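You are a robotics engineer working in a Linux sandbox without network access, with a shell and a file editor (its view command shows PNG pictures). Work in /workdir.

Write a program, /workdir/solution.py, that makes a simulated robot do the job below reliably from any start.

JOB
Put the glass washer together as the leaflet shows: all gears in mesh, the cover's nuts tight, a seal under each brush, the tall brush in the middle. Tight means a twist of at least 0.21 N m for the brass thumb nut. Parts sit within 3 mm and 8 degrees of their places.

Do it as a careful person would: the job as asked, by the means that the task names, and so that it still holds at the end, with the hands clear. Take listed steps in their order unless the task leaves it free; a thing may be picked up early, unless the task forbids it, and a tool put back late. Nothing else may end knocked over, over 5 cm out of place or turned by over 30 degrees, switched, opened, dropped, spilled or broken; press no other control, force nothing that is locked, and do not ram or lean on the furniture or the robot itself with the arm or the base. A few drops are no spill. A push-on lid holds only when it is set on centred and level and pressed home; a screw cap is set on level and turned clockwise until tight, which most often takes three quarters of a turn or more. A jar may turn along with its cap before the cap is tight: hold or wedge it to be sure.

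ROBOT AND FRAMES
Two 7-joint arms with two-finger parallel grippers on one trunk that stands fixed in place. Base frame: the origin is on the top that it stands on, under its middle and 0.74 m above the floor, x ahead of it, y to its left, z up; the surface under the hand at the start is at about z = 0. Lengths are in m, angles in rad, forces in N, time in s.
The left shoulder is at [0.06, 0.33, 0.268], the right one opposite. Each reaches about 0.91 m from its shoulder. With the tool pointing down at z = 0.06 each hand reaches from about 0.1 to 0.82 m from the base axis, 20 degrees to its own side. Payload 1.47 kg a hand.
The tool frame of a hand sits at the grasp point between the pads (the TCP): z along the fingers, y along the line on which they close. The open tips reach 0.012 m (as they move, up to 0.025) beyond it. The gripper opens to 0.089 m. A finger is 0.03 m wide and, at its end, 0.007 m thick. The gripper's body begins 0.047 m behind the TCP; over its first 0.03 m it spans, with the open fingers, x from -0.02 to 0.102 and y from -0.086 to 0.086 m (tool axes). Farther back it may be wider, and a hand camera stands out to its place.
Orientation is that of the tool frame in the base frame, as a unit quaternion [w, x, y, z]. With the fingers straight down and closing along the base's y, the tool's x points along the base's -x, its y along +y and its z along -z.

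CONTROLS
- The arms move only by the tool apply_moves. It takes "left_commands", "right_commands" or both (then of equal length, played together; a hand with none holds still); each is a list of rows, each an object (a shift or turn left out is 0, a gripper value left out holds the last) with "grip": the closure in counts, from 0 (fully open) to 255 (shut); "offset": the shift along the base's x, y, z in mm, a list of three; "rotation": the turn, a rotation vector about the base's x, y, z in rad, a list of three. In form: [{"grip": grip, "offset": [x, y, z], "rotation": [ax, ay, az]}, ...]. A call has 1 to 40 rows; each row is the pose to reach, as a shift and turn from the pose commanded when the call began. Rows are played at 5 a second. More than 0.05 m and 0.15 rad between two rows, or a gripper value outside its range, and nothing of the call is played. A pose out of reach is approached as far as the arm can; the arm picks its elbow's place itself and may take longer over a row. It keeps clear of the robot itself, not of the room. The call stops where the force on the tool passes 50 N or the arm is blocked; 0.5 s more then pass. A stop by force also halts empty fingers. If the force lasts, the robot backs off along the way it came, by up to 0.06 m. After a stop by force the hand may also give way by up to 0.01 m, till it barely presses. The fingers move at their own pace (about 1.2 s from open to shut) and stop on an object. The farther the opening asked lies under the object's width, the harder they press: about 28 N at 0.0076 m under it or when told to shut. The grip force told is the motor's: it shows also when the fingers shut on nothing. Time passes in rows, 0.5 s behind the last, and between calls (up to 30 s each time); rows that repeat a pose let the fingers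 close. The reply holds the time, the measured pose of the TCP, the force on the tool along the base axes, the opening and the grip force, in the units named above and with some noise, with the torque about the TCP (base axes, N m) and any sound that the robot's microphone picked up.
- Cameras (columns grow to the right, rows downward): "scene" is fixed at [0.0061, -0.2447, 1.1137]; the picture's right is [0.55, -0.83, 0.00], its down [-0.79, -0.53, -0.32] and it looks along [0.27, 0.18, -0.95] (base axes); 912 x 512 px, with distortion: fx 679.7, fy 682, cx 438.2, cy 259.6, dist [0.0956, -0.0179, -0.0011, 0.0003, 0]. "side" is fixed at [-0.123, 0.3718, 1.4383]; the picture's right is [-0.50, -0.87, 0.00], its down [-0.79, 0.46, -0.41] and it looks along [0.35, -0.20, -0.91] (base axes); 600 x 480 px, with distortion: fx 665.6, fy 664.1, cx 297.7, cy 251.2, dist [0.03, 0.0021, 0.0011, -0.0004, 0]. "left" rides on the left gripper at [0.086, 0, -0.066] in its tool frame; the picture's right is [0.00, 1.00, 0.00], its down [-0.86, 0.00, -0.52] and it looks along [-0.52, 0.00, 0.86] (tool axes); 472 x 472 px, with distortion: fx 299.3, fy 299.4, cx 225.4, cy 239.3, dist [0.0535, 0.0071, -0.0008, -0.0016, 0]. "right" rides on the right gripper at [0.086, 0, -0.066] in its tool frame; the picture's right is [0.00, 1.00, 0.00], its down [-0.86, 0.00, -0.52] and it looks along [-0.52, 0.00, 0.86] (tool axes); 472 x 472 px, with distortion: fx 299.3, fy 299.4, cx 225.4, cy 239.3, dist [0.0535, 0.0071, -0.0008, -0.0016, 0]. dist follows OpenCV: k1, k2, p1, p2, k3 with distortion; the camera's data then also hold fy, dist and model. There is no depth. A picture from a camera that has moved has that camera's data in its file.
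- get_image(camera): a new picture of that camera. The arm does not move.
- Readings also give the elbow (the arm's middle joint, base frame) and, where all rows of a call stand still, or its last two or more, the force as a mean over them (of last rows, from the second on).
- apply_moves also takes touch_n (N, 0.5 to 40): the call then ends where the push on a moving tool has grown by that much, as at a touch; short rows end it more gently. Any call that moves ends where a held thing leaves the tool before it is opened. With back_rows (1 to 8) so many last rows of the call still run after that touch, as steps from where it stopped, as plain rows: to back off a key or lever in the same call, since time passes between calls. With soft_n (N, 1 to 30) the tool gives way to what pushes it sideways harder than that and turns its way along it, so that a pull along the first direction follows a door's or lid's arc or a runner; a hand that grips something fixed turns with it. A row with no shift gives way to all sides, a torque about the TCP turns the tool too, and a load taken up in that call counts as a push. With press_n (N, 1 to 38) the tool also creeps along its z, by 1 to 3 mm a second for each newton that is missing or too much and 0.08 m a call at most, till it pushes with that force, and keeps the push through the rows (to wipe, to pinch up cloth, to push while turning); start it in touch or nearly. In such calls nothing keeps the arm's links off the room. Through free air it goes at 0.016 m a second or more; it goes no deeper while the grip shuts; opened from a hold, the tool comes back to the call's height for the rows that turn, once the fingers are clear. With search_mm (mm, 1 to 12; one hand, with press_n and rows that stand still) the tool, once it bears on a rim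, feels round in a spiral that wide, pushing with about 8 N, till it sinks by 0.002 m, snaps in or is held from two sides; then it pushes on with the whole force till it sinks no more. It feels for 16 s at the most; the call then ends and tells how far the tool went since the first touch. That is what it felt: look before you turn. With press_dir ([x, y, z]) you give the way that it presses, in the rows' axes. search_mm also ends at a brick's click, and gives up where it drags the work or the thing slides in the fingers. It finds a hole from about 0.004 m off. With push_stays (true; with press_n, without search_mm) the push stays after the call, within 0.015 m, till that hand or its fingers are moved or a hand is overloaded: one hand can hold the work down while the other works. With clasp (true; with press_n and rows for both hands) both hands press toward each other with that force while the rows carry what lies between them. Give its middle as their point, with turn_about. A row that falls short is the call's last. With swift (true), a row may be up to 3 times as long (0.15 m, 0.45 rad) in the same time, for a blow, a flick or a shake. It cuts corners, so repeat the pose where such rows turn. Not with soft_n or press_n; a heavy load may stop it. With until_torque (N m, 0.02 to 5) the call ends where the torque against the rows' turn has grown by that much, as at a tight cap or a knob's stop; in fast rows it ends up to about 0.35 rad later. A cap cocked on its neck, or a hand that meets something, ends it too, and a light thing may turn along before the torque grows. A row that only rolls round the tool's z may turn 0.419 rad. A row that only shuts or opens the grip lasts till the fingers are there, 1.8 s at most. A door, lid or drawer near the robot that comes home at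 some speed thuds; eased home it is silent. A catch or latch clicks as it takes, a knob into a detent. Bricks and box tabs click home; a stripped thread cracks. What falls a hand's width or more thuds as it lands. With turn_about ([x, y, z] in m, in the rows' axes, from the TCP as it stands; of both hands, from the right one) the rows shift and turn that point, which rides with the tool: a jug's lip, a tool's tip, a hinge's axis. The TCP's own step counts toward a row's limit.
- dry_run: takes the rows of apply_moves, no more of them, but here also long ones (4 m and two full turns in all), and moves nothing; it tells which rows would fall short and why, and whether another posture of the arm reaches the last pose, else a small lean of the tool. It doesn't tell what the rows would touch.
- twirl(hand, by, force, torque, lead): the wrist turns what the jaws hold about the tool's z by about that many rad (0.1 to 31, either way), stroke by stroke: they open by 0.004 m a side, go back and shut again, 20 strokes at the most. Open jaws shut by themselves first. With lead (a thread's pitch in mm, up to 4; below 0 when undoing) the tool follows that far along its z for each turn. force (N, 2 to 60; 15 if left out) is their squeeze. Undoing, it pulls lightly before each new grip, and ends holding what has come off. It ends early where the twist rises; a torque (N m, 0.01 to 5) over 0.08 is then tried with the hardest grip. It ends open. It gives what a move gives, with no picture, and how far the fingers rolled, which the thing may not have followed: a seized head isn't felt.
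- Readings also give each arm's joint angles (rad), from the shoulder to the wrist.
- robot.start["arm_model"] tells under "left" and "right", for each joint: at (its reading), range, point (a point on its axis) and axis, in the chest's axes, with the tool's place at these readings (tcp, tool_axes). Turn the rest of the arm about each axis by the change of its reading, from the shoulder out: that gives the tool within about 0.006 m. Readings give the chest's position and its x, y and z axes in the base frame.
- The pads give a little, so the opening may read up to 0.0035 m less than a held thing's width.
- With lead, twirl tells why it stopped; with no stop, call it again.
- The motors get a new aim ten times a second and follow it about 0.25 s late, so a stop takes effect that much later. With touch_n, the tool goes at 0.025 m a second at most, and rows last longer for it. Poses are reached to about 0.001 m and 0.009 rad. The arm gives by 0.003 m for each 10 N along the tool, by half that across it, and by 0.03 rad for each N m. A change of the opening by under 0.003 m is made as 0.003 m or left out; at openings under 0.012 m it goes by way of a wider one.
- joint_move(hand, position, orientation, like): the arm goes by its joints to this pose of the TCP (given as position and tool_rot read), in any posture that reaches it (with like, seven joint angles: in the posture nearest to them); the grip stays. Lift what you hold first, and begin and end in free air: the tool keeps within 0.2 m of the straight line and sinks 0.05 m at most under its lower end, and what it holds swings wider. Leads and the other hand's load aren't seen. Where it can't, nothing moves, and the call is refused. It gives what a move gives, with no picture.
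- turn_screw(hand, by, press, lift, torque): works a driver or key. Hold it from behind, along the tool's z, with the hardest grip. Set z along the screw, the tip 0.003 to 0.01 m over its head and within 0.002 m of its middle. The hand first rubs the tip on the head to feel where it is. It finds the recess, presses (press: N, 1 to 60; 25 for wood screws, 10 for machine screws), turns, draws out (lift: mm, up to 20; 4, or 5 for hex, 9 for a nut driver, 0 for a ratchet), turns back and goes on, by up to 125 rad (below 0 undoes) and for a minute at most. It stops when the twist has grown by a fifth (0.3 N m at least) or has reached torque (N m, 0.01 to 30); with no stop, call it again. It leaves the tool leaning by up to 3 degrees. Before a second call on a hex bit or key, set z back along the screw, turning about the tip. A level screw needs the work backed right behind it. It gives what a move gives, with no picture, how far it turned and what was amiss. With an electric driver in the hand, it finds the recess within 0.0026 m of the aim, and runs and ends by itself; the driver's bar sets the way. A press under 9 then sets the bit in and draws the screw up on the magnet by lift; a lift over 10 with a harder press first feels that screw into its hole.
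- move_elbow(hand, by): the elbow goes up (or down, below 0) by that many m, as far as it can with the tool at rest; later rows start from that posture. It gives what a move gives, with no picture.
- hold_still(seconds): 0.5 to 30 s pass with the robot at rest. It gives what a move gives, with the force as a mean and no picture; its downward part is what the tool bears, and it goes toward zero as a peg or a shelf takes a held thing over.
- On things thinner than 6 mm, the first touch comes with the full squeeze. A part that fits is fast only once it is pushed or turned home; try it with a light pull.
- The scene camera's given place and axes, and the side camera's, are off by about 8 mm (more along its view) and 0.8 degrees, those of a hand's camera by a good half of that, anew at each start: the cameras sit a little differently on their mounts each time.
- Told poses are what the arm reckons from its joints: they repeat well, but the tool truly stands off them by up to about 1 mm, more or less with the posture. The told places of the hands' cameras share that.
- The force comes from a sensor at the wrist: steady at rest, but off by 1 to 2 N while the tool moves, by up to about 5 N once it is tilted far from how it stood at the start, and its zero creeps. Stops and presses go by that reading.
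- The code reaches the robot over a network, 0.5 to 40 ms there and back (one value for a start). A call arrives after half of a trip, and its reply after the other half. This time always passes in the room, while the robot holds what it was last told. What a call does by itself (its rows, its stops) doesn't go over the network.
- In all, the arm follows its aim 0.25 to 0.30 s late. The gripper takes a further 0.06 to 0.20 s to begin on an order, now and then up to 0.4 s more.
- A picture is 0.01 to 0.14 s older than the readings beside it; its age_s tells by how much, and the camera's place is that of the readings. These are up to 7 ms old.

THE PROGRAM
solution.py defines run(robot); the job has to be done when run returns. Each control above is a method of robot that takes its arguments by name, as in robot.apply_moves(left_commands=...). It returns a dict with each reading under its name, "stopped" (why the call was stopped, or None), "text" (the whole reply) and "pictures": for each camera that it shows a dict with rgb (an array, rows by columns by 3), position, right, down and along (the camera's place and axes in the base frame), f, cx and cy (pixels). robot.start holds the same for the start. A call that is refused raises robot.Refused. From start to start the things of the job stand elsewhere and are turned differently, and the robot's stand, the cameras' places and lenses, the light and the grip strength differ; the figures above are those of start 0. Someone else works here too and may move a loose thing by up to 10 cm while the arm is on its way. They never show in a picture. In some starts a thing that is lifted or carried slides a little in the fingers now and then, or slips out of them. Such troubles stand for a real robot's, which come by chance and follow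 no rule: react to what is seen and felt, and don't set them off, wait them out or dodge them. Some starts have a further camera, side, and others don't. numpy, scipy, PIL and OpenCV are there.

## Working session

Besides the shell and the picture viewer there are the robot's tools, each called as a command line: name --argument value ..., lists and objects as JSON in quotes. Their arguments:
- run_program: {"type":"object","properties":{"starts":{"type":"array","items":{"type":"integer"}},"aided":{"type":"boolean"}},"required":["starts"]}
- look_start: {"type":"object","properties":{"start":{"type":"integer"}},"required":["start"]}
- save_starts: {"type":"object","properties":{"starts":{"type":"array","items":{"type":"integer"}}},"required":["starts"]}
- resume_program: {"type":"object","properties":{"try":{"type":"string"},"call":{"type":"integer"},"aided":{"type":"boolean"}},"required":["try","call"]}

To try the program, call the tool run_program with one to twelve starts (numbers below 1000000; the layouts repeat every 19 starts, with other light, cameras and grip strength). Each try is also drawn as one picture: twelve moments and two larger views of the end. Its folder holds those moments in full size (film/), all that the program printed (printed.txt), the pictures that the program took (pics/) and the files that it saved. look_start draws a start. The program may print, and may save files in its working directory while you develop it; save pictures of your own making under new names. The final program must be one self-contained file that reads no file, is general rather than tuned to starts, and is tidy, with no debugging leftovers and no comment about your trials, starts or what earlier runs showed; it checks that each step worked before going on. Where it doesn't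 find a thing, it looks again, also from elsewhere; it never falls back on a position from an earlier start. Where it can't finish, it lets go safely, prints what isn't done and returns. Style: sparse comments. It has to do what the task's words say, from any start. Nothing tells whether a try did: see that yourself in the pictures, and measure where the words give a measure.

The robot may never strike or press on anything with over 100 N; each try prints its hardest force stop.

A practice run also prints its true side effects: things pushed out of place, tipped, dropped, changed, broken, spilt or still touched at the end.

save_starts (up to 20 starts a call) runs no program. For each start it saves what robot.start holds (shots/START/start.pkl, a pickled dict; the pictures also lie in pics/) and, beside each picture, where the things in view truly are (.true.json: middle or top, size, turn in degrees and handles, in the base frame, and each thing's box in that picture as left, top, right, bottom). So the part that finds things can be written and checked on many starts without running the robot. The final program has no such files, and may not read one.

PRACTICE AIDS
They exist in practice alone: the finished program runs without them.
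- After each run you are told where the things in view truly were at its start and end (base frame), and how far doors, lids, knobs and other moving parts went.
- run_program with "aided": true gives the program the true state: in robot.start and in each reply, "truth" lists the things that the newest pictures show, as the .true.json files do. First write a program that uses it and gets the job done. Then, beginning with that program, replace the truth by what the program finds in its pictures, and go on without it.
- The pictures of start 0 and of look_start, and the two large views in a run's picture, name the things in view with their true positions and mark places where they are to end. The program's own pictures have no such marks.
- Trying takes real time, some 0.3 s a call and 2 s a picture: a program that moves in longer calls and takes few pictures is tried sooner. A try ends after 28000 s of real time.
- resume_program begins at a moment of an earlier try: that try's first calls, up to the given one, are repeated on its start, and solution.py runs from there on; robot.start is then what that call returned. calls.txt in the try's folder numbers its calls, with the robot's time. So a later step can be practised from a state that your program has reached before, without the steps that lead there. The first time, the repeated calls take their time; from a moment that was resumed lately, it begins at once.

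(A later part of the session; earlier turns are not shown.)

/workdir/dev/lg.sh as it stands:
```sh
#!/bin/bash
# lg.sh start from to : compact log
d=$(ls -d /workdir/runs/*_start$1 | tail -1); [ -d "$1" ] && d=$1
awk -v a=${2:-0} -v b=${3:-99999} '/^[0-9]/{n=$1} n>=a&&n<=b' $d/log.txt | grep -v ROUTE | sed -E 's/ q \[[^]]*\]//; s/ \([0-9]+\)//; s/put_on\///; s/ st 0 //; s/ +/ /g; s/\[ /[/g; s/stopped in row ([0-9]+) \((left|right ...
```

```bash
cd /workdir; python dev/build.py final; cat src/e_arm.py
```

```text
1686 lines


# ---------------------------------------------------------------- the arms

WIDE = 88.9


class Arm:
    def __init__(self, robot, name, bench):
        self.robot, self.name, self.bench = robot, name, bench
        self.side = 1 if name == 'left' else -1
        model = {key: np.array(value) for key, value in robot.start['arm_model'][name].items()}
        chest = frame(1000 * np.array(robot.start['chest position']), np.array(robot.start['chest axes']).T)
        self.axes = model['axis'] @ chest[:3, :3].T
        self.pivots = carry(chest, 1000 * model['point'])
        self.home = chest @ frame(1000 * model['tcp'], model['tool_axes'].T)
        self.home_joints, self.limits = model['at'], model['range'].T
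        self.shoulder = self.pivots[0]
        self.mount = MOUNT
        self.load = None  # posed in the tool frame
        self.barred = []  # postures in which the arm met something
        self.read(robot.start)
        self.aim = self.pose

    def read(self, reply):
        def value(key):
            return np.array(reply[f'{self.name}_{key}'])

        self.pose = frame(1000 * value('position'), Rotation.from_quat(np.roll(value('tool_rot'), -1)).as_matrix())
        self.gap, self.joints = 1000 * float(value('finger_gap')), value('joint angles')
        self.wrench, self.squeeze = np.r_[value('contact_force'), value('ft_torque')], value('grip_force')

    def chain(self, joints):
        """Tool poses, joint axes and pivots for rows of joint angles."""
        link, axes, pivots = np.tile(np.eye(4), (len(joints), 1, 1)), [], []
        for axis, pivot, angles in zip(self.axes, self.pivots, (joints - self.home_joints).T):
            axes.append(link[:, :3, :3] @ axis)
            pivots.append(link[:, :3, :3] @ pivot + link[:, :3, 3])
            link[:, :3, :3] = link[:, :3, :3] @ Rotation.from_rotvec(np.outer(angles, axis)).as_matrix()
            link[:, :3, 3] = pivots[-1] - link[:, :3, :3] @ pivot
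        return link @ self.home, np.stack(axes, 1), np.stack(pivots, 1)

    def solve(self, joints, goals, rounds, free=1):
        """Follows the goals with the least change of the joints; also gives what is left and the last Jacobian."""
        for _ in range(rounds):
            tools, axes, pivots = self.chain(joints)
            turns = Rotation.from_matrix(goals[:, :3, :3] @ tools[:, :3, :3].transpose(0, 2, 1)).as_rotvec()
            error = np.c_[(goals - tools)[:, :3, 3] / 300, turns]
            slopes = np.dstack([np.cross(axes, tools[:, None, :3, 3] - pivots) / 300, axes]).transpose(0, 2, 1) * free
            back = slopes.transpose(0, 2, 1)
            step = (back @ np.linalg.solve(slopes @ back + 1e-4 * np.eye(6), error[..., None]))[..., 0]
            joints = joints + step / np.maximum(abs(step).max(1, keepdims=True) / .3, 1)
        return joints, 300 * length(error), slopes

    def margin(self, joints):
        return np.minimum(joints - self.limits[0], self.limits[1] - joints).min(1)

    def strain(self, joints):
        """A cost for each posture, for leaving the room, stretching or nearing a joint's end."""
        tools, axes, pivots = self.chain(joints)
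        elbow, wrist = pivots[:, 3], pivots[:, 5]
        forearm = axes[:, 4] * np.sign(((elbow - wrist) * axes[:, 4]).sum(1, keepdims=True))
        balls = [(elbow - 55 * axes[:, 3], 58), (elbow + 15 * axes[:, 3], 58),
                 (wrist - 52 * axes[:, 5], 62), (wrist + 80 * forearm - 35 * axes[:, 5], 58),
                 *[(wrist + d * forearm, r) for d, r in ((0, 55), (60, 64), (120, 74), (180, 76), (240, 70))],
                 *[(tools[:, :3] @ (x, 0, z, 1), r) for x, z, r in ((0, -235, 45), (0, -60, 90), (90, -66, 25))]]
        extents, cost = (self.bench.extent(1), self.bench.extent(-1)), 0
        for centre, radius in balls:
            x, y, z = centre.T
            ahead, above = x - NICHE_FRONT, z - NICHE_HEIGHT
            shelf = np.maximum(np.minimum(ahead, above), 0) - np.hypot(np.minimum(ahead, 0), np.minimum(above, 0))
            robot = np.maximum(105 - np.hypot(x - self.shoulder[0], y + self.shoulder[1]), 65 - np.hypot(x, y))
            room = np.max([shelf, y - extents[0], -y - extents[1]], 0)
            cost = np.maximum(cost, np.maximum(2.5 * (radius + room), radius + robot))
        cameras = tools[:, :2] @ MOUNT[:, 3]
        cost = cost + np.maximum(185 - length(cameras - self.shoulder[:2] * (1, -1)), 0) / 2
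        for posture in self.barred:
            cost = cost + 25 * np.maximum(1 - length((joints - posture)[:, :6]) / .6, 0)
        return cost + 200 * np.maximum(.15 - self.margin(joints), 0) + 20 * np.maximum(1 - joints[:, 3], 0)

    def postures(self, goals, rises=()):
        """For each tool pose, the best way to hold the elbow for it and for rises from it, and its cost."""
        way = np.sign(self.axes[0, 2])
        outward = azimuth((goals[:, :3, 3] - 250 * goals[:, :3, 2] - self.shoulder).T)
        joints = np.tile([0, -.2, 0, 2.2, 0, 1.2, 0], (len(goals), 1))
        joints[:, 0] = way * np.radians(outward)
        joints[:, 6] = -way * np.radians(wrap(azimuth(goals[:, :3, 1].T) + 90 - outward))
        joints, _, _ = self.solve(joints, goals, 12, np.arange(7) != 2)
        count, goals, joints = len(goals), np.tile(goals, (2, 1, 1)), np.tile(joints, (2, 1))
        swing, options = np.outer(np.repeat([1, -1], count), np.eye(7)[2]), []
        for step in range(13):
            joints, miss, slopes = self.solve(joints, goals, 3)
            reached = [(joints, miss)] + [self.solve(joints, raised(goals, rise), 4)[:2] for rise in rises]
            cost = np.max([self.strain(angles) + np.maximum(short - 1, 0) for angles, short in reached], 0)
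            options += [np.c_[cost + .4 * step, joints].reshape(2, count, 8)]
            idle = np.linalg.svd(slopes)[2][:, -1]
            swing = idle * np.where((idle * swing).sum(1, keepdims=True) < 0, -1, 1)
            joints = joints + .22 * swing
        options = np.vstack(options)
        best = options[options[..., 0].argmin(0), np.arange(count)]
        return best[:, 1:], best[:, 0] + best[:, 7] ** 2 / 3

    def discs(self):
        discs = hand_discs(self.gap)
        if self.load:
            ends = carry(self.load.pose, [(0, 0, 0), (0, 0, self.load.kind.height)])
            edge = self.load.points[:48:4]
            discs = np.vstack([discs, np.c_[ends, [self.load.kind.radius] * 2], np.c_[edge, np.zeros(len(edge))]])
        return discs

    def route(self, goal, dip):
        """Postures to swing through: from above where the tool is to above the goal."""
        def hazard(stops):
            joints = np.vstack([np.linspace(a, b, 22) for a, b in zip(stops, stops[1:])])
            tools = self.chain(joints)[0]
            costs = self.strain(joints) + 2 * self.bench.crowding(tools, self.discs(), 14)
            effort = tools[:, 2, 3].mean() / 60 + len(stops) + 100 * max(stops[1:, 3].max() - 2.92, 0)
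            return costs.max() - min(costs[0], present) + costs.mean() / 2 + effort

        present = self.strain(self.joints[None])[0]
        posture, awkward = self.postures(goal[None], (-dip, np.clip(240 - goal[2, 3], 0, 80)))
        if self.margin(self.solve(posture, raised(goal, -dip)[None], 4)[0])[0] < .02 or awkward[0] > 70:
            raise Trouble(f'the {self.name} arm cannot reach there')
        ends = np.vstack([self.joints, posture])
        heights = range(70, 390, 20)
        lifts = np.array([at_height(end, max(z, end[2, 3])) for z in heights for end in (self.pose, goal)])
        routes = list(self.solve(np.tile(ends, (len(heights), 1)), lifts, 7)[0].reshape(-1, 2, 7))
        best = min(routes, key=hazard)
        if hazard(best) > 10:
            detours = [(stops, at_height(frame((x, 0, 0)) @ middle, max(z, 200, goal[2, 3])))
                       for stops, middle, z in zip(routes, self.chain(np.mean(routes, 1))[0], heights)
                       for x in (-120, -60, 0, 90)]
            vias = self.postures(np.array([pose for _, pose in detours]))[0]
            best = min([best] + [np.insert(stops, 1, via, 0) for (stops, _), via in zip(detours, vias)], key=hazard)
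        return best, hazard(best)

    def joint_order(self, joints, pose):
        return {'hand': self.name, 'position': (pose[:3, 3] / 1000).tolist(), 'like': joints.tolist(),
                'orientation': np.roll(Rotation.from_matrix(pose[:3, :3]).as_quat(), 1).tolist()}

    def command(self, control, **arguments):
        """Runs a control; tells why it stopped early, if it did. A blocked arm goes back."""
        way_back = self.joint_order(self.joints, self.pose)
        try:
            reply = getattr(self.robot, control)(**arguments)
        except self.robot.Refused as refusal:
            raise Refusal(f'the {self.name} arm refused a move: {refusal}') from None
        self.read(reply)
        stopped, short = reply['stopped'] or '', 'out of reach' in reply['text']
        if 'blocked' in stopped or short:
            self.barred.append(self.joints)
        if 'blocked' in stopped:
            with suppress(self.robot.Refused):
                self.read(self.robot.joint_move(**way_back))
        if stopped or short:
            self.aim = self.pose
        if 'blocked' in stopped or 'its limit' in stopped:
            raise Trouble(stopped)
        if short:
            raise Refusal(f'the {self.name} arm fell short')
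        if self.load and (self.gap < self.load.kind.width - 9 or self.squeeze < .4):
            raise Trouble(f'the {self.load.kind.name} slipped out of the hand')
        return stopped

    def follow(self, poses, gap=None, **options):
        """Plays poses as rows; tells whether they ended at a touch."""
        rows = [{'offset': (pose - self.aim)[:3, 3].tolist(), 'rotation': turn_between(self.aim, pose).tolist()}
                for pose in poses]
        if gap is not None:
            rows[0]['grip'] = float(np.clip(255 * (1 - gap / WIDE), 0, 255))
        stopped = self.command('apply_moves', **{f'{self.name}_commands': rows}, **options)
        if 'left the tool' in stopped:  # also told when a light hold merely eases
            nearest = np.argmin([length((pose - self.pose)[:3, 3]) + 50 * length(turn_between(self.pose, pose))
                                 for pose in poses])
            return self.follow(poses[nearest:], gap, **options)
        if not stopped:
            self.aim = poses[-1]
        return bool(stopped)

    def line(self, goal, step=35, **options):
        shift, swing = (goal - self.aim)[:3, 3], turn_between(self.aim, goal)
        count = min(int(max(length(shift) / step, length(swing) / .14)) + 1, 40)
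        return self.follow([nudged(self.aim, np.r_[shift, 1000 * swing] * k / count) for k in range(1, count + 1)],
                           **options)

    def head_for(self, goal, step=35):
        """Goes in a straight line, as far as the arm can."""
        with suppress(Refusal):
            self.line(goal, step)

    def rise(self, by, **options):
        self.line(raised(self.aim, by), **options)

    def lower(self, z, force, step=3):
        """Goes straight down to a height or a touch; gives the height reached."""
        start = self.aim
        if self.line(at_height(start, z), step, touch_n=force):
            self.aim = at_height(start, self.pose[2, 3])
        return self.pose[2, 3]

    def bear_down(self, z, force, step, at_rest):
        """Pushes down step by step to a height or a force, giving way sideways."""
        for _ in range(30):
            push = (self.wrench - at_rest)[:3]
            if self.pose[2, 3] < z or push[2] > force:
                return
            sink = min(.3 * (force + 6 - push[2]), step, self.pose[2, 3] - z + 1.5)
            self.line(frame(push * (.25, .25, 0) - sink * UP) @ self.aim, 3)

    def feel_for_hole(self):
        self.follow([self.aim] * 2, press_n=8, press_dir=[0, 0, -1], search_mm=4)
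        self.aim = self.pose

    def grip(self, gap):
        self.follow([self.aim], gap)

    def swing(self, joints, goal, splits=2):
        """Goes to a posture by the joints; failing that in stages, and the last bit in a straight line."""
        try:
            stopped = self.command('joint_move', **self.joint_order(joints, goal))
        except Refusal:
            stopped = True
        if stopped and splits:
            halfway = (self.joints + joints) / 2
            self.swing(halfway, self.chain(halfway[None])[0][0], splits - 1)
            self.swing(joints, goal, splits - 1)
        elif stopped:
            self.head_for(goal)
        else:
            self.aim = goal if length((goal - self.pose)[:3, 3]) < 3 else self.pose

    def climb(self, z):
        """Goes straight up, or else turned or shifted away from the rest of the robot."""
        for turned, ahead in ((0, 0), (-40 * np.sign(heading_of(self.aim)), 0), (0, 60)):
            self.head_for(frame((ahead, 0, 0)) @ spun(at_height(self.aim, z), turned))
            if self.pose[2, 3] > z - 6:
                return
        raise Trouble(f'the {self.name} hand cannot rise')

    def travel(self, goal, gap=None, dip=0, **descent):
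        """Goes to a pose, in a posture from which the tool can sink by the dip."""
        stops, hazard = self.route(goal, dip)
        if hazard > 85:
            raise Trouble(f'the {self.name} arm has no clear way')
        tools = self.chain(stops)[0]
        tools[-1] = at_height(goal, max(tools[-1, 2, 3] - 1, goal[2, 3]))
        if tools[0, 2, 3] > self.pose[2, 3] + 3:
            self.climb(tools[0, 2, 3])
        for joints, tool in zip(stops[1:], tools[1:]):
            self.swing(joints, tool)
        if length((goal - self.aim)[:3, 3]) > .5 or (gap is not None and abs(gap - self.gap) > 3):
            self.line(goal, gap=gap, **descent)

    def settle(self, goal, point):
        """Goes to a pose nearby, and trims the aim till a point that rides with the tool is where it should be."""
        self.line(goal, 15)
        for _ in range(2):
            error = (carry(goal, point) - carry(self.pose, point)) * (1, 1, 0)
            if length(error) < .75:
                break
            self.line(frame(error) @ self.aim)

    def look(self):
        self.command('hold_still', seconds=.5)
        picture = self.robot.get_image(camera=self.name)['pictures'][self.name]
        return View(picture, self.pose[:3, 3], self.gap, self.mount)
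```

```bash
cd /workdir; cat src/f_job.py | head -420
```

```text
# ---------------------------------------------------------------- the job

TIGHT = 0.21          # N m
SEATED = 2.4          # how far off its height a nut or seal may be felt
FLAT, FORK = 8, 16.5  # openings that cover a shaft's tip, and that straddle it
HEADINGS = np.arange(-180, 180, 5)
MOST_LEAN = 58


@dataclass(eq=False)
class Seat:
    """A place on the base, with the heights that a part's underside passes on its way there."""
    kind: Kind
    spot: tuple
    hover: float
    entry: float
    rest: float
    home: float
    part: Part = None

    @property
    def pose(self):
        return upright(*self.spot, self.home)


def leaflet(base):
    """The seats in the order of assembly."""
    deck, boss = RIM + PLATE, RIM + BOSS
    corners = sorted((p for p in PINS if any(p)), key=lambda p: carry(base.pose, (*p, 0))[1])
    low, high = deck + SEAL.height, boss + SEAL.height
    return ([Seat(PINION, DRIVE_PIN, 105, DRIVE_PIN_TOP, FLOOR, FLOOR)]
            + [Seat(GEAR, p, 110, PIN_TOP, FLOOR, FLOOR) for p in PINS]
            + [Seat(COVER, (0, 0), 155, SHAFT_TOP, RIM, RIM)]
            + [Seat(NUT, p, 115, STUD_TOP, STUD_TOP - 8.5, deck + 1.3) for p in STUDS]
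            + [Seat(SEAL, p, 165, SHAFT_TOP, SHAFT_TOP - 3.5, deck if any(p) else boss) for p in PINS]
            + [Seat(SHORT_BRUSH, p, 170, SHAFT_TOP, low, low) for p in corners]
            + [Seat(TALL_BRUSH, (0, 0), low + SHORT_BRUSH.height + 15, SHAFT_TOP, high, high)])


def grasp_pose(kind, heading, lean, aside=0):
    """The tool's pose in the frame of a part."""
    tool, slant = tool_pose((0, 0, 0), heading, lean), np.sin(np.radians(lean))
    tip = fingertip(kind.width)
    on_axis = tool[:3, :3] @ (aside - 14 * slant, 0, tip - min(kind.height - kind.hold, 30) / 2)
    tool[:3, 3] = -on_axis[0], -on_axis[1], kind.hold + 14 * abs(slant) - tip * tool[2, 2]
    return tool


class Job:
    def __init__(self, robot):
        self.bench = Bench()
        self.arms = [Arm(robot, name, self.bench) for name in ('left', 'right')]
        self.busy = None
        self.base_poses = {}  # as each arm reckons it
        self.to_do = []

    def run(self):
        for step, arm in product((self.duck, self.park), self.arms):
            self.persist(step, arm)
        self.persist(self.get_bearings)
        self.to_do = leaflet(self.bench.base)
        while self.to_do:
            self.persist(self.fit, self.to_do[0])
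            self.to_do.pop(0)

    def persist(self, step, *arguments):
        for attempt in range(7):
            try:
                if attempt and self.to_do:
                    self.recover()
                return step(*arguments)
            except Trouble as trouble:
                print(f'Setback: {trouble}')
        raise Trouble('too many setbacks')

    def fit(self, seat):
        if not seat.part:
            self.put_on(seat)
        if seat.kind is NUT:
            self.tighten(seat)
        if seat.kind is SEAL:
            self.push_home(seat)

    # ---- getting about

    def duck(self, arm):
        """Takes the hand down from under the shelf, and the elbow in."""
        goal = spun(arm.aim, -10 * arm.side * arm.joints[6])
        goal[:3, 3] = np.clip(goal[:3, 3], (330, -370, 215), (430, 370, 215))
        free = np.arange(7) != 2
        arm.swing(arm.solve(arm.joints[None] * np.where(free, 1, .5), goal[None], 12, free)[0][0], goal)

    def park(self, arm):
        y = max(330, arm.side * self.bench.base.position[1] + 340) if self.bench.base else 330
        arm.travel(tool_pose((390, arm.side * min(y, self.bench.extent(arm.side) - 130), 230), 0))

    def use(self, arm):
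        if self.busy not in (None, arm):
            self.park(self.busy)
        self.busy = arm
        if arm in self.base_poses:
            self.bench.base.pose = self.base_poses[arm]
        return arm

    def nearer_arm(self, position):
        return self.arms[int(position[1] < 0)]

    def easiest(self, arm, tools, discs, rise=0, without=None):
        """The cheapest of some tool poses: its cost and index."""
        tools = np.array(tools)
        costs = self.bench.crowding(tools, discs, 7, without) + self.bench.snagging(tools)
        short = [group[costs[group].argmin()] for group in np.array_split(np.arange(len(tools)), min(len(tools), 12))]
        costs = costs[short] + arm.postures(tools[short], [rise])[1]
        return costs.min(), short[costs.argmin()]

    # ---- looking

    def overview(self, y, x=360, lean=25):
        arm = self.use(self.nearer_arm((x, y)))
        arm.travel(tool_pose((x, y, 275 + lean), 0, lean), WIDE)
        view = arm.look()
        if arm.mount is MOUNT:
            view.mount = arm.mount = calibrate([view])[0]
        return view

    def get_bearings(self):
        bench = self.bench
        views = [self.overview(side * y, x, lean) for side in (1, -1) for y, x, lean in ((320, 360, 25), (110, 340, 15))]
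        bench.trays = find_trays(views)
        found = find(BASE, views, [], 0)
        for x in (280, 420):
            found = found or find(BASE, [self.overview(y, x, 10) for y in (-160, -40, 40, 160)], [], 0)
        if not found:
            raise Trouble('the base is not in sight')
        bench.base, self.base_poses = found[0], {}
        close_views = [view for arm in self.arms[::-1] for view in self.circle_base(self.use(arm))]
        skew = wrap(sum(arm.side * azimuth(pose[:, 0]) for arm, pose in self.base_poses.items()))
        if abs(skew) > 2 or apart(*self.base_poses.values()) > 6:
            raise Trouble('the two cameras disagree about the base')
        self.base_poses = {arm: spun(pose, -arm.side * skew / 2) for arm, pose in self.base_poses.items()}
        for view in views:
            view.mount = self.nearer_arm(view.tool[:3, 3]).mount
        self.survey(views + close_views)
        covers = [part for part in bench.loose if part.kind is COVER]
        if not covers:
            raise Trouble('the cover is not in sight')
        bench.mark_leaflet(covers[0])

    def circle_base(self, arm):
        base, views = self.bench.base, []
        for turned, lean, gap in ((130, 0, WIDE), (45, 20, 70), (-45, 20, 50), (-130, 0, 30)):
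            heading = azimuth(base.position - arm.shoulder) + turned
            arm.travel(tool_pose(base.position + 220 * UP - 15 * toward(heading), heading, lean), gap)
            views.append(arm.look())
            base.pose, share = measure(views[-1], base, [], 8)
            if share < .5:
                raise Trouble('the base is not where it was')
        ends = carry(base.pose, np.multiply((*DRIVE_PIN, DRIVE_PIN_TOP), [(1, 1, 1), (-1, -1, 1)]))
        glints = sum(sample(cv2.dilate(cv2.morphologyEx(view.channels['glint'], cv2.MORPH_TOPHAT, np.ones((15, 15))),
                                       np.ones((7, 7))), view.project(ends)) for view in views)
        base.pose = spun(base.pose, 180 * glints.argmax())
        arm.mount, base.pose = calibrate(views, base)
        self.base_poses[arm] = base.pose
        for view in views:
            view.mount = arm.mount
        return views

    def take_stock(self, views):
        """Strikes off the loose parts that are gone, and looks for those that are missing."""
        bench = self.bench
        for part in list(bench.loose):
            others = [other for other in bench.parts() if other is not part]
            _, share, shown = sighting(part, views[-1:], [views[-1].layers(others)], others, 4)
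            if shown > .9 and share < .45:
                bench.loose.remove(part)
        on_washer = [(kind, bench.landmark()[1]) for kind in (GEAR, PINION, NUT, SEAL) if self.to_do]
        for kind, z in [(kind, TRAY_TOP - 1) for kind in LOOSE_KINDS] + on_washer:
            if bench.missing(kind):
                found = find(kind, views, bench.parts(), z, bench.support, .64 if self.to_do else .52)
                found = [part for part in found if all(apart(part.pose, place) > 10 for place in bench.doubted)]
                bench.loose += found[:bench.missing(kind)]

    def survey(self, views=(), near=None):
        """Looks from more and more places, till all parts are found."""
        bench, views = self.bench, list(views)
        across = np.linspace(bench.extent(1) - 190, 190 - bench.extent(-1), 6)
        stations = [(y, x, lean) for x, lean in ((290, 0), (360, 25), (470, 25)) for y in across]
        if near is not None:
            stations.sort(key=lambda s: np.hypot(s[0] - near[1], s[1] + 4 * s[2] - 90 - near[0]))
        if views:
            self.take_stock(views)
        for station in stations:
            if views and not any(map(bench.missing, LOOSE_KINDS)):
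                break
            views.append(self.overview(*station))
            self.take_stock(views[-3:])
        bench.doubted = []
        return views

    def track_washer(self):
        """Finds the washer again if it has been moved."""
        bench = self.bench
        x, y, _ = bench.base.position
        for aside in (0, -100, 100):
            view, (landmark, _) = self.overview(y + aside, x + 20, 10), bench.landmark()
            if measure(view, landmark, bench.parts(), 1.5)[1] > .55:
                return
            for found in find(landmark.kind, [view], bench.loose, landmark.position[2]):
                change = spun(found.pose, 180 * (found.pose[:, 0] @ landmark.pose[:, 0] < 0)) @ inverse(landmark.pose)
                self.base_poses = {arm: change @ pose for arm, pose in self.base_poses.items()}
                return

    def sight_seat(self, view, seat, load):
        """Where a seat is; a bare shaft has some play in the cover."""
        bench, place = self.bench, self.bench.base.pose @ seat.pose
        others = [part for part in bench.assembly() if part.kind is not GEAR or apart(part.pose, place) > 9]
        others += bench.loose + [Part(load.kind, view.tool @ load.pose)]
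        if seat.kind in (PINION, GEAR, NUT, SEAL) and measure(view, bench.landmark()[0], others, 1.5)[1] < .45:
            raise Trouble('the washer is not where it was')
        if seat.kind is SEAL:
            pose, share = measure(view, Part(SHAFT, at_height(place, 0)), others, 2)
            if share > .5 and apart(pose, place) < 2.2:
                return at_height(pose, seat.home)
        return place

    # ---- handling

    def plan_grasp(self, arm, part, seat):
        """The cost of the best way to take a part to a seat, and the tool's pose on the part."""
        kind, plans = part.kind, []
        discs, goal = hand_discs(kind.opening), self.bench.base.pose @ seat.pose
        headings = {PINION: HEADINGS[::9] + 22.5, COVER: HEADINGS[::18]}.get(kind, HEADINGS)
        ways = [(0, 0), (-15, 0), (15, 0), (-30, 0), (30, 0), (40, 0)]
        if kind is SEAL and part.position[2] > RIM:
            ways[1:1] = (0, -7), (0, 7)
        for lean, aside in ways:
            penalty = abs(lean) / (8 if kind.tall else 1) + abs(aside)
            if plans and min(plans)[0] < penalty + 2:
                break
            there, best = self.easiest(arm, [part.pose @ grasp_pose(kind, h, lean, aside) for h in headings], discs,
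                                       seat.hover, part)
            here, _ = self.easiest(arm, [goal @ grasp_pose(kind, h, lean) for h in HEADINGS],
                                   hand_discs(kind.width + 8), seat.hover - seat.home)
            plans.append((there + here + penalty, headings[best], lean, aside))
        cost, *way = min(plans)
        return cost, grasp_pose(kind, *way)

    def plan_rescue(self, arm, part):
        """The same for a fallen part, which is to be stood up."""
        kind, plans = part.kind, [(np.inf, None)]
        tips = box((-15, 15), (-kind.opening / 2, kind.opening / 2), [fingertip(kind.width)])
        ground = max(part.points[:, 2].min(), TRAY_TOP) + .5
        deeper = upright(0, 0, -10 * (tilt_of(part.pose) > 50 and not kind.tall))
        for lean in range(-125, 126, 10):
            tools = [part.pose @ deeper @ grasp_pose(kind, heading, lean) for heading in HEADINGS]
            tools = [raised(tool, max(ground - carry(tool, tips)[:, 2].min(), 0))
                     for tool in tools if abs(tool[2, 1]) < .15 and -32 < lean_of(tool) < MOST_LEAN]
            if tools:
                cost, best = self.easiest(arm, tools, hand_discs(kind.opening), 70, part)
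                cost += abs(lean) / 8 + 15 * (not kind.least_lean <= lean <= MOST_LEAN)
                plans.append((cost, inverse(part.pose) @ tools[best]))
        return min(plans, key=lambda plan: plan[0])

    def choose(self, seat, parts):
        """The hold and the arm for the part that is easiest to take, and that part; None if all are hemmed in."""
        options = []
        for across, part in product((1, -1), sorted(parts, key=lambda p: p.position[1])):
            if all(cost > (8 if across > 0 else 35) for cost, *_ in options):
                arm = self.nearer_arm(across * part.position)
                options.append((*self.plan_grasp(arm, part, seat), arm, part))
        cost, *choice = min(options, key=lambda option: option[0])
        return choice if cost < 50 else None

    def fetch(self, seat):
        """Takes up a part for the seat, after standing elsewhere what is in the way."""
        for _ in range(3):
            standing = [part for part in self.bench.loose if part.standing]
            parts = [part for part in standing if part.kind is seat.kind]
            if not parts:
                raise Trouble(f'no {seat.kind.name} stands ready')
            choice = self.choose(seat, parts)
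            if choice:
                return self.take(*choice)
            nearest = sorted((part for part in standing if part.kind.tall and part not in parts),
                             key=lambda part: apart(part.pose, parts[0].pose) - part.kind.height / 2)[:1]
            choice = nearest and self.choose(next(s for s in self.to_do if s.kind is nearest[0].kind), nearest)
            if not choice:
                break
            self.take(*choice)
            self.let_go()
            self.bench.snags = []
        raise Trouble(f'no {seat.kind.name} is within reach')

    def take(self, hold, arm, part):
        bench, kind = self.bench, part.kind

        def grasp():
            return part.pose @ hold

        def check_reached(above):
            if arm.pose[2, 3] > grasp()[2, 3] + above + 2.5:
                raise Trouble(f'the hand met something at the {kind.name}')

        above = kind.height - kind.hold + 30
        bench.snags.append(grasp())  # till the fingers are round the part
        self.use(arm).travel(raised(grasp(), above), kind.opening, above, step=6, touch_n=6)
        check_reached(above + 2)
        bench.loose.remove(part)
        if part.standing:
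            view = arm.look()
            pose, share = best_match(measure(view, part, bench.parts(), slack) for slack in (6, 18))
            if share < .5:
                bench.doubted.append(part.pose)
                raise Trouble(f'the {kind.name} is not where it was seen')
            part.pose = pose
            if kind in (SHORT_BRUSH, TALL_BRUSH):
                bench.pegs.append(upright(*part.position))
        arm.settle(raised(grasp(), above - 5), (0, 0, 20))
        arm.lower(grasp()[2, 3], 5, 5)
        check_reached(0)
        bench.snags.pop()
        self.lift(arm, part)
        return arm

    def lift(self, arm, part):
        for gap in (20, 21, 18, 21, 18) if part.kind is SEAL else (0,):
            if part.kind is SEAL and arm.gap < 19:
                arm.grip(SEAL.opening)
            if arm.squeeze < 1.2:
                arm.grip(gap)
        if abs(arm.gap - part.kind.width) > 7.5 or arm.squeeze < 1.2:
            raise Trouble(f'the fingers missed the {part.kind.name}')
        arm.load = Part(part.kind, inverse(arm.pose) @ part.pose)
        arm.load.pose[1, 3] = 0
        arm.rise(70, step=12)

    def check_load(self, arm, view):
        pose, share = find_held(view, arm.load)
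        if share < .5:
            raise Trouble(f'the {arm.load.kind.name} is not in the hand as it should be')
        arm.load.pose = pose

    def insert(self, arm, seat):
        """Brings the load down on its pin, stud or shaft till it rests; gives its pose at home."""
        kind, place = seat.kind, self.bench.base.pose @ seat.pose

        def goal(spin, z):
            return at_height(spun(place, spin), z) @ inverse(arm.load.pose)

        def press():
            beyond = 0 if kind is SEAL else 7  # a seal would tip between the pads
            return arm.lower(goal(spin, seat.rest - beyond)[2, 3], 11) - goal(spin, 0)[2, 3]

        spins = (0, 180) if kind is COVER else HEADINGS
        spin = spins[self.easiest(arm, [goal(s, seat.home) for s in spins], hand_discs(arm.gap + 8),
                                  seat.hover - seat.home)[1]]
        arm.travel(goal(spin, seat.hover), dip=seat.hover - seat.home)
        for _ in range(3):
            view = arm.look()
            self.check_load(arm, view)
            place = self.sight_seat(view, seat, arm.load)
            arm.settle(goal(spin, seat.entry + 7), arm.load.position)
            z = press()
            if z > seat.entry - 4.5 and kind is not SEAL:
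                arm.feel_for_hole()
                z = press()
            for wiggle in (7, -14):
                if kind is GEAR and seat.rest + 6 < z < seat.rest + 18:
                    arm.line(spun(raised(arm.aim, 2), wiggle))
                    z = press()
            if seat.rest - 4 < z < seat.rest + kind.play:
                return spun(place, spin)
            arm.rise(seat.hover - z, step=10)
        raise Trouble(f'the {kind.name} does not go on')

    def put_on(self, seat):
        arm, kind = self.fetch(seat), seat.kind
        place = self.insert(arm, seat)
        arm.load = None
        arm.grip(kind.width + 8)
        seat.part = Part(kind, inverse(self.bench.base.pose) @ place)
        self.bench.fitted.append(seat.part)
        arm.rise(max(kind.height, seat.entry - seat.rest + 7) - kind.hold + 10, step=15)

    def reach_over(self, seat, gap):
        """Brings a hand over a nut or seal; gives the height at which its fingertips would have that home."""
        arm, top = self.busy, seat.kind.height + fingertip(gap)
        over = at_height(self.bench.base.pose @ seat.part.pose, seat.entry + top + 3)
        if apart(arm.aim, over) < 4 and arm.aim[2, 2] < -.997 and arm.aim[2, 3] > seat.rest + top:
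            arm.settle(tool_pose(over[:3, 3], heading_of(arm.aim)), (0, 0, 20))
        else:
            tools = [tool_pose(over[:3, 3], heading) for heading in HEADINGS]
            lows = [at_height(tool, seat.home + top) for tool in tools]
            _, best, arm = min(((*self.easiest(one, lows, hand_discs(36), 60), one) for one in self.arms),
                               key=lambda option: option[0] - 3 * (option[2] is self.busy))
            self.use(arm).travel(tools[best], dip=seat.entry - seat.home)
        arm.grip(gap)
        return arm, seat.home + top

    def strike_off(self, seat):
        self.bench.fitted.remove(seat.part)
        seat.part = None

    def check_height(self, seat, excess):
        if excess < -SEATED:
            self.strike_off(seat)
            raise Trouble(f'the {seat.kind.name} is not on its seat')
        return excess

    def push_home(self, seat):
        """Presses a seal level and flush with the shaft's tip, then slides it down with forked fingers."""
        arm, home = self.reach_over(seat, FLAT)
        over, at_rest, flush = arm.aim, arm.wrench, seat.entry + fingertip(FLAT)
        for force, drag in ((14, 2.5), (14, 5), (18, 7), (22, 7)):
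            arm.bear_down(flush + 1, force, 3, at_rest)
            if arm.pose[2, 3] < flush + 5:
                break
            # A cocked seal comes level when its top is drawn toward the high side.
```

```bash
cd /workdir; sed -n 420,580p src/f_job.py; cat src/d_bench.py; cat dev/xr.py
```

```text
            # A cocked seal comes level when its top is drawn toward the high side.
            arm.line(frame(drag * toward(azimuth((arm.wrench - at_rest)[3:]) + 90)) @ arm.aim, 2)
            arm.rise(over[2, 3] - arm.aim[2, 3], step=10)
            arm.line(over)
        arm.bear_down(flush + 1, 34, 3, at_rest)
        felt = (arm.wrench - at_rest)[2] > 2.5
        arm.line(over, 10)
        arm.grip(FORK)
        arm.bear_down(home + 1, 36, 10, at_rest)
        arm.rise(-2.5)
        excess = arm.pose[2, 3] - home
        arm.line(over, 15)
        if not felt and not seal_shows(arm.look(), raised(self.bench.base.pose @ seat.part.pose, excess)):
            self.strike_off(seat)
            raise Trouble('the seal fell off its shaft')
        if self.check_height(seat, excess) > SEATED:
            raise Trouble('the seal does not go home')

    def stroke(self, arm, lowest):
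        """How far the hand may roll to either side of where it is."""
        ends = []
        for way in (1, -1):
            joints, costs = arm.joints[None], []
            for angle in range(0, 131, 10):
                tool = spun(arm.aim, way * angle)
                joints = arm.solve(joints, tool[None], 2)[0]
                costs.append(arm.strain(joints)[0] + self.bench.crowding(at_height(tool, lowest)[None], hand_discs(36), 5)[0])
            ends.append(way * 10 * (np.cumprod(np.array(costs) < costs[0] + 3).sum() - 1))
        return ends

    def screw_down(self, arm, lowest):
        """Turns the nut between the fingers clockwise, stroke by stroke; tells whether it got tight."""
        def roll(by, sink=0, **options):
            shares = np.linspace(0, 1, int(abs(by) / 22) + 2)[1:]
            return arm.follow([raised(spun(arm.aim, by * s), -sink * s) for s in shares], **options)

        middle = heading_of(arm.aim)
        first, last = self.stroke(arm, lowest)
        for _ in range(25):
            roll(first - wrap(heading_of(arm.aim) - middle))
            at_rest = arm.wrench[5]
            arm.grip(0)
            if abs(arm.gap - NUT.width) > 3.5:
                raise Trouble('the fingers missed the nut')
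            if roll(last - first, min(THREAD * (first - last) / 360, arm.aim[2, 3] - lowest), until_torque=.15):
                for twist in at_rest + TIGHT * np.linspace(1.45, 1.15, 20):  # weak fingers slip before the most
                    if roll(-3, until_torque=max(twist + .03 - arm.wrench[5], .08)) or arm.wrench[5] > twist:
                        return True
            arm.grip(NUT.width + 8)
        return False

    def feel_nut(self, seat):
        """How far above home a nut is."""
        arm, home = self.reach_over(seat, FORK)
        excess = arm.lower(home - 5, 4, 5) - home
        arm.rise(4)
        return self.check_height(seat, excess)

    def tighten(self, seat):
        excess = self.feel_nut(seat)
        arm, lowest = self.busy, seat.home + NUT.hold + fingertip(NUT.width)
        arm.grip(NUT.width + 8)
        arm.lower(lowest + excess, 5, 5)
        tight = self.screw_down(arm, lowest)
        arm.grip(NUT.width + 8)
        arm.rise(25, step=15)
        if self.feel_nut(seat) > SEATED or not tight:
            raise Trouble('the nut does not get tight')
        arm.rise(16)

    # ---- setbacks

    def set_down(self, arm):
        """Puts the load on a tray: upright if the hold allows it, else ready for a better hold."""
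        bench, load, hold = self.bench, arm.load, inverse(arm.load.pose)
        lean, next_hold = np.clip(lean_of(hold), load.kind.least_lean - 3, MOST_LEAN), hold
        if load.kind.tall and lean != lean_of(hold):
            next_hold = grasp_pose(load.kind, heading_of(hold) + 180 * (lean > 0), load.kind.least_lean)
            lean = lean_of(arm.pose)
        tool = tool_pose(hold[:3, 3], heading_of(hold), lean)
        points = carry(tool, load.points)
        tool[:3, 3] -= *(points.min(0) + points.max(0))[:2] / 2, points[:, 2].min()
        if load.kind is COVER:
            place, spins = bench.cover_place, (0, 180)
        else:
            place, spins = bench.free_place(upright(380, arm.side * 250)), HEADINGS[::2]
        tools = np.array([spun(place, spin) @ tool for spin in spins])
        costs = [bench.crowding(poses, discs, 14) + arm.postures(poses, [100])[1]
                 for poses, discs in ((tools, arm.discs()), (tools @ load.pose @ next_hold, hand_discs(arm.gap + 10)))]
        tool = tools[sum(costs).argmin()]
        arm.travel(raised(tool, 40), dip=40, step=6, touch_n=6)
        arm.lower(tool[2, 3] - 10, 5)
        bench.loose.append(Part(load.kind, tool @ load.pose))

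    def let_go(self):
        arm = self.busy
        if arm.load and arm.gap > 5 and arm.squeeze > .8:
            self.set_down(arm)
        arm.load = None
        if arm.squeeze > .8:
            arm.grip(min(arm.gap + 10, WIDE))
        arm.head_for(raised(arm.aim, np.clip(210 - arm.aim[2, 3], 15, 110)), 20)

    def rescue(self, kind, views):
        """Looks for a part that has fallen over and puts it on a tray; gives where, if it did."""
        bench, plans = self.bench, []
        part = find_fallen(kind, views, bench.parts(), bench.landing_heights())
        can_wait = any(other.kind is kind for other in bench.loose)
        if part:
            bench.loose.append(part)
        if not part or part.standing:
            return None
        arm = self.nearer_arm(bench.cover_place[:3, 3] if kind is COVER else part.position)
        for penalty, form in ((0, kind), (15, BY_THE_BULK.get(kind, kind))):
            part.kind = form
            cost, hold = self.plan_rescue(arm, part)
            plans.append((cost + penalty, hold, form))
        cost, hold, part.kind = min(plans, key=lambda plan: plan[0])
        if cost > (45 if can_wait else 80):
            return None
        self.take(hold, arm, part)
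        self.let_go()
        return bench.loose.pop().position

    def recover(self):
        bench, kind, near = self.bench, self.to_do[0].kind, self.busy.pose[:3, 3]
        self.let_go()
        self.track_washer()
        for _ in range(4):
            bench.loose = [part for part in bench.loose if part.standing and part.kind in LOOSE_KINDS]
            views = self.survey(near=near)
            near = self.rescue(kind, views) if bench.missing(kind) else None
            if near is None:
                return

    def stand_clear(self):
        if self.busy:
            self.let_go()
            self.park(self.busy)


def run(robot):
    job = Job(robot)
    try:
        job.run()
    except Trouble:
        print('Not done:', ', '.join(seat.kind.name for seat in job.to_do) or 'any of the assembly')
    try:
        job.stand_clear()
    except Trouble as trouble:
        print(f'The hands are not clear: {trouble}')


# ---------------------------------------------------------------- the bench

NICHE_WIDTH, NICHE_FRONT, NICHE_HEIGHT = 490, 303, 607  # room that the arms may count on, before they see more
TRUNK = [block(30, 80, half=(55, 0)), block(25, 600), block(56, 330, (60, 330)), block(56, 330, (60, -330))]


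class Bench:
    """What is known to stand where."""

    def __init__(self):
        self.base = None
        self.loose = []
        self.fitted = []  # posed in the frame of the base
        self.trays = []
        self.furniture = []
        self.cover_place = None
        self.pegs = []  # left bare by the brushes
        self.snags = []  # tool poses of grasps that failed
        self.doubted = []  # places where a close look did not find the part

    def mark_leaflet(self, cover):
        """The leaflet leans back from just behind the cover's tray, with the wall behind it."""
        steps = [block(0, top, (215 + top / 2.2, 0), (120, 270)) for top in range(60, 361, 60)]
        self.cover_place = cover.pose
        self.furniture = [(upright(*cover.position[:2]), steps + [block(0, 600, (500, 0), (190, 1500))])]

    def landing_heights(self):
        """For the cells of the grid between the robot and the leaflet, the most that a fallen part can rest at."""
        x, y, _ = np.moveaxis(GRID, -1, 0)
        behind = (x > self.cover_place[0, 3] + 130) & (abs(y - self.cover_place[1, 3]) < 260)
        inside = (x > np.where(abs(y) < 70, 170, 100)) & (y < self.extent(1)) & (-y < self.extent(-1))
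        return np.select([behind | ~inside, within(GRID, self.base.pose, BASE_HALF)], [-np.inf, SHAFT_TOP], 20)

    def assembly(self):
        return [Part(part.kind, self.base.pose @ part.pose) for part in self.fitted]

    def parts(self):
        return ([self.base] if self.base else []) + self.assembly() + self.loose

    def missing(self, kind):
        return kind.count - sum(part.kind is kind for part in self.fitted + self.loose)

    def landmark(self):
        """What shows where the washer stands, and the height of what falls onto it."""
        covers = [part for part in self.assembly() if part.kind is COVER]
        return (covers[0], RIM + PLATE) if covers else (self.base, FLOOR)

    def support(self, pose):
        if within(pose[:3, 3], self.base.pose, BASE_HALF):
            return self.landmark()[1]
        return TRAY_TOP * any(within(pose[:3, 3], *tray) for tray in self.trays)

    def free_place(self, near):
        """A place on a tray with room round it, not too close to a shoulder."""
        def merit(place):
            gaps = [apart(place, part.pose) - part.kind.radius for part in self.parts()]
            cramped = max(260 - apart(place, upright(60, 330 * np.sign(place[1, 3]))), 0) / 3
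            return min([110] + gaps + [2 * apart(place, peg) for peg in self.pegs]) - apart(place, near) / 15 - cramped

        return max((at @ upright(x, y, TRAY_TOP) for at, half in self.trays
                    for x, y in product(*np.linspace(50 - half, half - 50, 11).T)), key=merit)

    def extent(self, side):
        """How far to the left (1) or right (-1) there is room."""
        edges = [side * carry(at, box((-w, w), (-h, h), [0]))[:, 1] for at, (w, h) in self.trays]
        return max([NICHE_WIDTH] + [edge.max() + 170 for edge in edges])

    def snagging(self, tools):
        """A cost for each tool pose, for trying again where a grasp failed."""
        cost = np.zeros(len(tools))
        for snag in self.snags:
            shift, swing = length((tools - snag)[:, :2, 3]), length((tools - snag)[:, :3, 0])
            cost += 10 * (shift < 20) + np.maximum(15 - shift - 80 * swing, 0)
        return cost

    def crowding(self, tools, discs, margin, without=None):
        """A cost for each tool pose, for coming near known things or low over unknown ground."""
        groups = [(at, [block(0, -99, half=half), *rim(half[0] - 4, half[1] - 4, 4, 14)]) for at, half in self.trays]
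        for part in self.parts():
            at, blocks = part.room
            groups.append((at, [(*blocks[0][:5], -99)] if part is without else blocks))
        groups += [(upright(0, 0), TRUNK)] + [(at, [block(5, 30)]) for at in self.pegs]
        points = tools[:, None, :3, 3] + discs[:, :3] @ tools[:, :3, :3].transpose(0, 2, 1)
        points[..., 2] -= np.outer(1 - tools[:, 2, 2] ** 2, discs[:, 3])
        cost, outside = np.zeros(len(tools)), np.inf
        for index, (pose, blocks) in enumerate(groups + self.furniture):
            local = carry(inverse(pose), points)
            for x, y, w, h, radius, top in blocks:
                beside = length(np.maximum(abs(local[..., :2] - (x, y)) - (w, h), 0)) - radius
                outside = np.minimum(outside, beside) if index < len(groups) else outside
                clearance = np.maximum(beside - discs[:, 3], local[..., 2] - top).min(1)
                cost += np.maximum(1 - clearance / margin, 0) ** 2 * 10 + np.interp(clearance, (-1, 1), (10, 0))
        unknown = np.interp(outside + np.minimum(discs[:, 3], 26), (15, 35, 70, 300), (-99, 120, 135, 170))
        return cost + np.maximum(unknown - points[..., 2], 0).max(1) / 8

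# experiment: real job with forced drops in mid-carry
_rng = np.random.default_rng(int(time.time() * 1e6) % 1000003)
def _drop_swing(arm, joints, fraction):
    q = arm.joints + fraction * (joints - arm.joints); T = arm.chain(np.array([q, joints]))[0]
    _swing(arm, q, T[0])
    way = toward(azimuth((T[1] - T[0])[:, 3])); k = arm.load.kind
    tip = 0 if k is COVER else _rng.uniform(.15, .4)
    rows = [{'offset': (way * 22 * i + 3 * i * UP).tolist(), 'rotation': (arm.aim[:3, 1] * min(tip, .14 * i)).tolist()} for i in (1, 2, 3, 4)]
    rows[1]['grip'] = 255 * (1 - (k.width + 7) / WIDE)
    _log('DROP', k.name, fraction, (T[0] @ arm.load.pose)[:3, 3]); arm.load = None
    arm.command('apply_moves', **{f'{arm.name}_commands': rows}); arm.aim = nudged(arm.aim, np.r_[rows[-1]['offset'], 1000 * np.array(rows[-1]['rotation'])])
    raise Trouble('X ' + k.name)
_swing = Arm.swing; _D = {'on': None}
def _sw(arm, joints, goal, splits=2):
    if arm.load and _D['on'] is not None:
        f = _D['on']; _D['on'] = None; _drop_swing(arm, joints, f)
    _swing(arm, joints, goal, splits)
Arm.swing = _sw
_insert = Job.insert
def _ins(job, arm, seat):
    k = 19 - len(job.to_do)
    if k in _D['drops']: _D['drops'].remove(k); _D['on'] = _rng.uniform(.05, .5)
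    if k in _D['cock']:
        _D['cock'].remove(k); place = _insert(job, arm, seat); arm.rise(2)
        arm.line(frame(_rng.uniform(1.8, 2.6) * toward(_rng.uniform(0, 360))) @ arm.aim); _log('COCK'); return place
    return _insert(job, arm, seat)
Job.insert = _ins
def _run(robot):
    job = Job(robot); b = job.bench
    for step, arm in product((job.duck, job.park), job.arms): job.persist(step, arm)
    job.persist(job.get_bearings)
    job.to_do = leaflet(b.base)
    x = b.base.position[0]; mode = 0 if x < 300 else 1
    _D['drops'], _D['cock'], skip = [([0, 1, 3, 5, 8], [], [7, *range(9, 19)]), ([13, 14, 16, 17, 18], [], [0, 7, 8])][mode]
    _log('MODE', mode)
    while job.to_do:
        for attempt in range(0 if 19 - len(job.to_do) in skip else 5):
            try:
                if attempt: job.recover()
                job.fit(job.to_do[0]); break
            except Trouble as t:
                print(19 - len(job.to_do), str(t)[:60])
                if attempt == 4: job.let_go()
        job.to_do.pop(0)
    job.park(job.busy)
```

```bash
cd /workdir; cat dev/k.sh dev/c.sh dev/lq.sh dev/sb.sh; dev/k.sh 203 | tail -60
```

```text
#!/bin/bash
d=$(ls -d /workdir/runs/*_start$1 | tail -1)
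awk '/^[0-9]/{n=$1} /^(PRINT|DROP|COCK)|HINTS|FALLEN|RESCUE/{print n, $0}' $d/log.txt | sed -E 's/ +/ /g; s/\[ /[/g; s/([0-9])\.[0-9]+/\1/g; s/\. / /g; s/array//; s/\[[0-9]+(, [0-9]+){3,}\]/V/' | cut -c1-${W:-130}
#!/bin/bash
# c.sh START from to : very compact log
d=$(ls -d /workdir/runs/*_start$1 | tail -1)
awk -v a=$2 -v b=$3 '/^[0-9]/{n=$1} n>=a&&n<=b' $d/log.txt | grep -v 'STOCK\|ROUTE\|PLAN' | sed -E 's/ [0-9.]+ \([0-9]+\)//; s/ q \[[^]]*\] st 0//; s/ q \[[^]]*\]//; s/ +/ /g; s/\[ /[/g; s/stopped (in row ([0-9]+) )?\((left|right) hand\): the (.{10}).*/STOP\2 \4/; s/ [a-z_\/]*\/([a-z_]+\/[a-z_]+) / \1 /; s/ gap / /' | cut -c1-${W:-150}
#!/bin/bash
# with ROUTE lines and joints
d=$(ls -d /workdir/runs/*_start$1 | tail -1)
awk -v a=$2 -v b=$3 '/^[0-9]/{n=$1} n>=a&&n<=b' $d/log.txt | grep -v STOCK | sed -E 's/ [0-9.]+ \([0-9]+\)//; s/recover\///; s/ gap.* F / F /; s/ M [-0-9.]+//; s/ +/ /g; s/\[ /[/g; s/stopped in row ([0-9]+) \((left|right) hand\)/STOP\1/; s/\[[0-9]+(, [0-9]+){3,}\]/V/; s/(ROUTE hazard [-0-9.]+ stops .).*/\1/' | cut -c1-${W:-230}
#!/bin/bash
# sb.sh start pattern before after
/workdir/dev/lg.sh $1 2>/dev/null | sed -E 's/ M [-0-9.]+//; s/fit\///; s/ \{.stops.*//; s/: the force on the tool changed.*//' | grep -B${3:-8} -A${4:-0} -E "PRINT.*($2)"
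60 DROP pinion 0 [291 -228 109 ]
61 PRINT 0 X pinion
128 FALLEN pinion [324 -168 16.] share 75 [324 -168 20] 152 -51 
128 RESCUE PLAN right 31 (125, -28, -36)
128 RESCUE PLAN right 31 (125, -28, -36)
179 DROP gear 0 [256 -197 132]
180 PRINT 1 X gear
247 FALLEN gear [112 364 10.] share 0 [115 385 -33] 131 52 None
247 FALLEN gear [124 -312 10.] share 47 [111 -294 52] 25 179 None
247 FALLEN gear [506 -426 40.] share 47 [507 -409 23] 113 177 None
247 FALLEN gear [694 690 82.] share 17 [667 679 42] 117 -179 None
247 FALLEN gear [172 354 40.] share 50 [136 319 21] 107 -119 None
247 FALLEN gear [618 708 52.] share 60 [613 681 48] 101 -66 
247 FALLEN gear [108 296 10.] share 0 [152 323 -32] 119 27 None
247 FALLEN gear [172 18 160.] share 46 [157 22 143] 57 139 None
247 RESCUE PLAN left 1363 (-125, -23, 116)
247 RESCUE PLAN left 505 (-125, -23, 113)
299 DROP gear 0 [169 -79 105]
300 PRINT 3 X gear
370 FALLEN gear [112 366 10.] share 0 [102 376 -40] 145 71 None
370 FALLEN gear [124 -312 10.] share 46 [112 -294 52] 27 -180 None
370 FALLEN gear [504 -448 76.] share 45 [541 -403 42] 84 57 None
370 FALLEN gear [172 358 40.] share 51 [172 374 48] 42 45 None
370 FALLEN gear [692 690 88.] share 21 [656 658 65] 117 -179 None
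370 FALLEN gear [620 710 46.] share 55 [607 725 15] 114 -164 None
370 FALLEN gear [262 -136 46.] share 74 [250 -96 28] 104 110 
370 FALLEN gear [108 296 10.] share 0 [137 283 -32] 147 -6 None
370 RESCUE PLAN right 71 (-85, 19, -69)
370 RESCUE PLAN right 28 (105, 1, 109)
386 PRINT 3 stopped in row 1 (right hand): the arm was blocked (forearm 
391 PRINT 3 stopped in row 1 (right hand): the arm was blocked (forearm 
395 PRINT 3 stopped in row 1 (right hand): the arm was blocked (forearm 
403 PRINT 3 stopped in row 1 (right hand): the arm was blocked (forearm 
407 PRINT sim 814 s, real 2184 s, cpu 453 s
```

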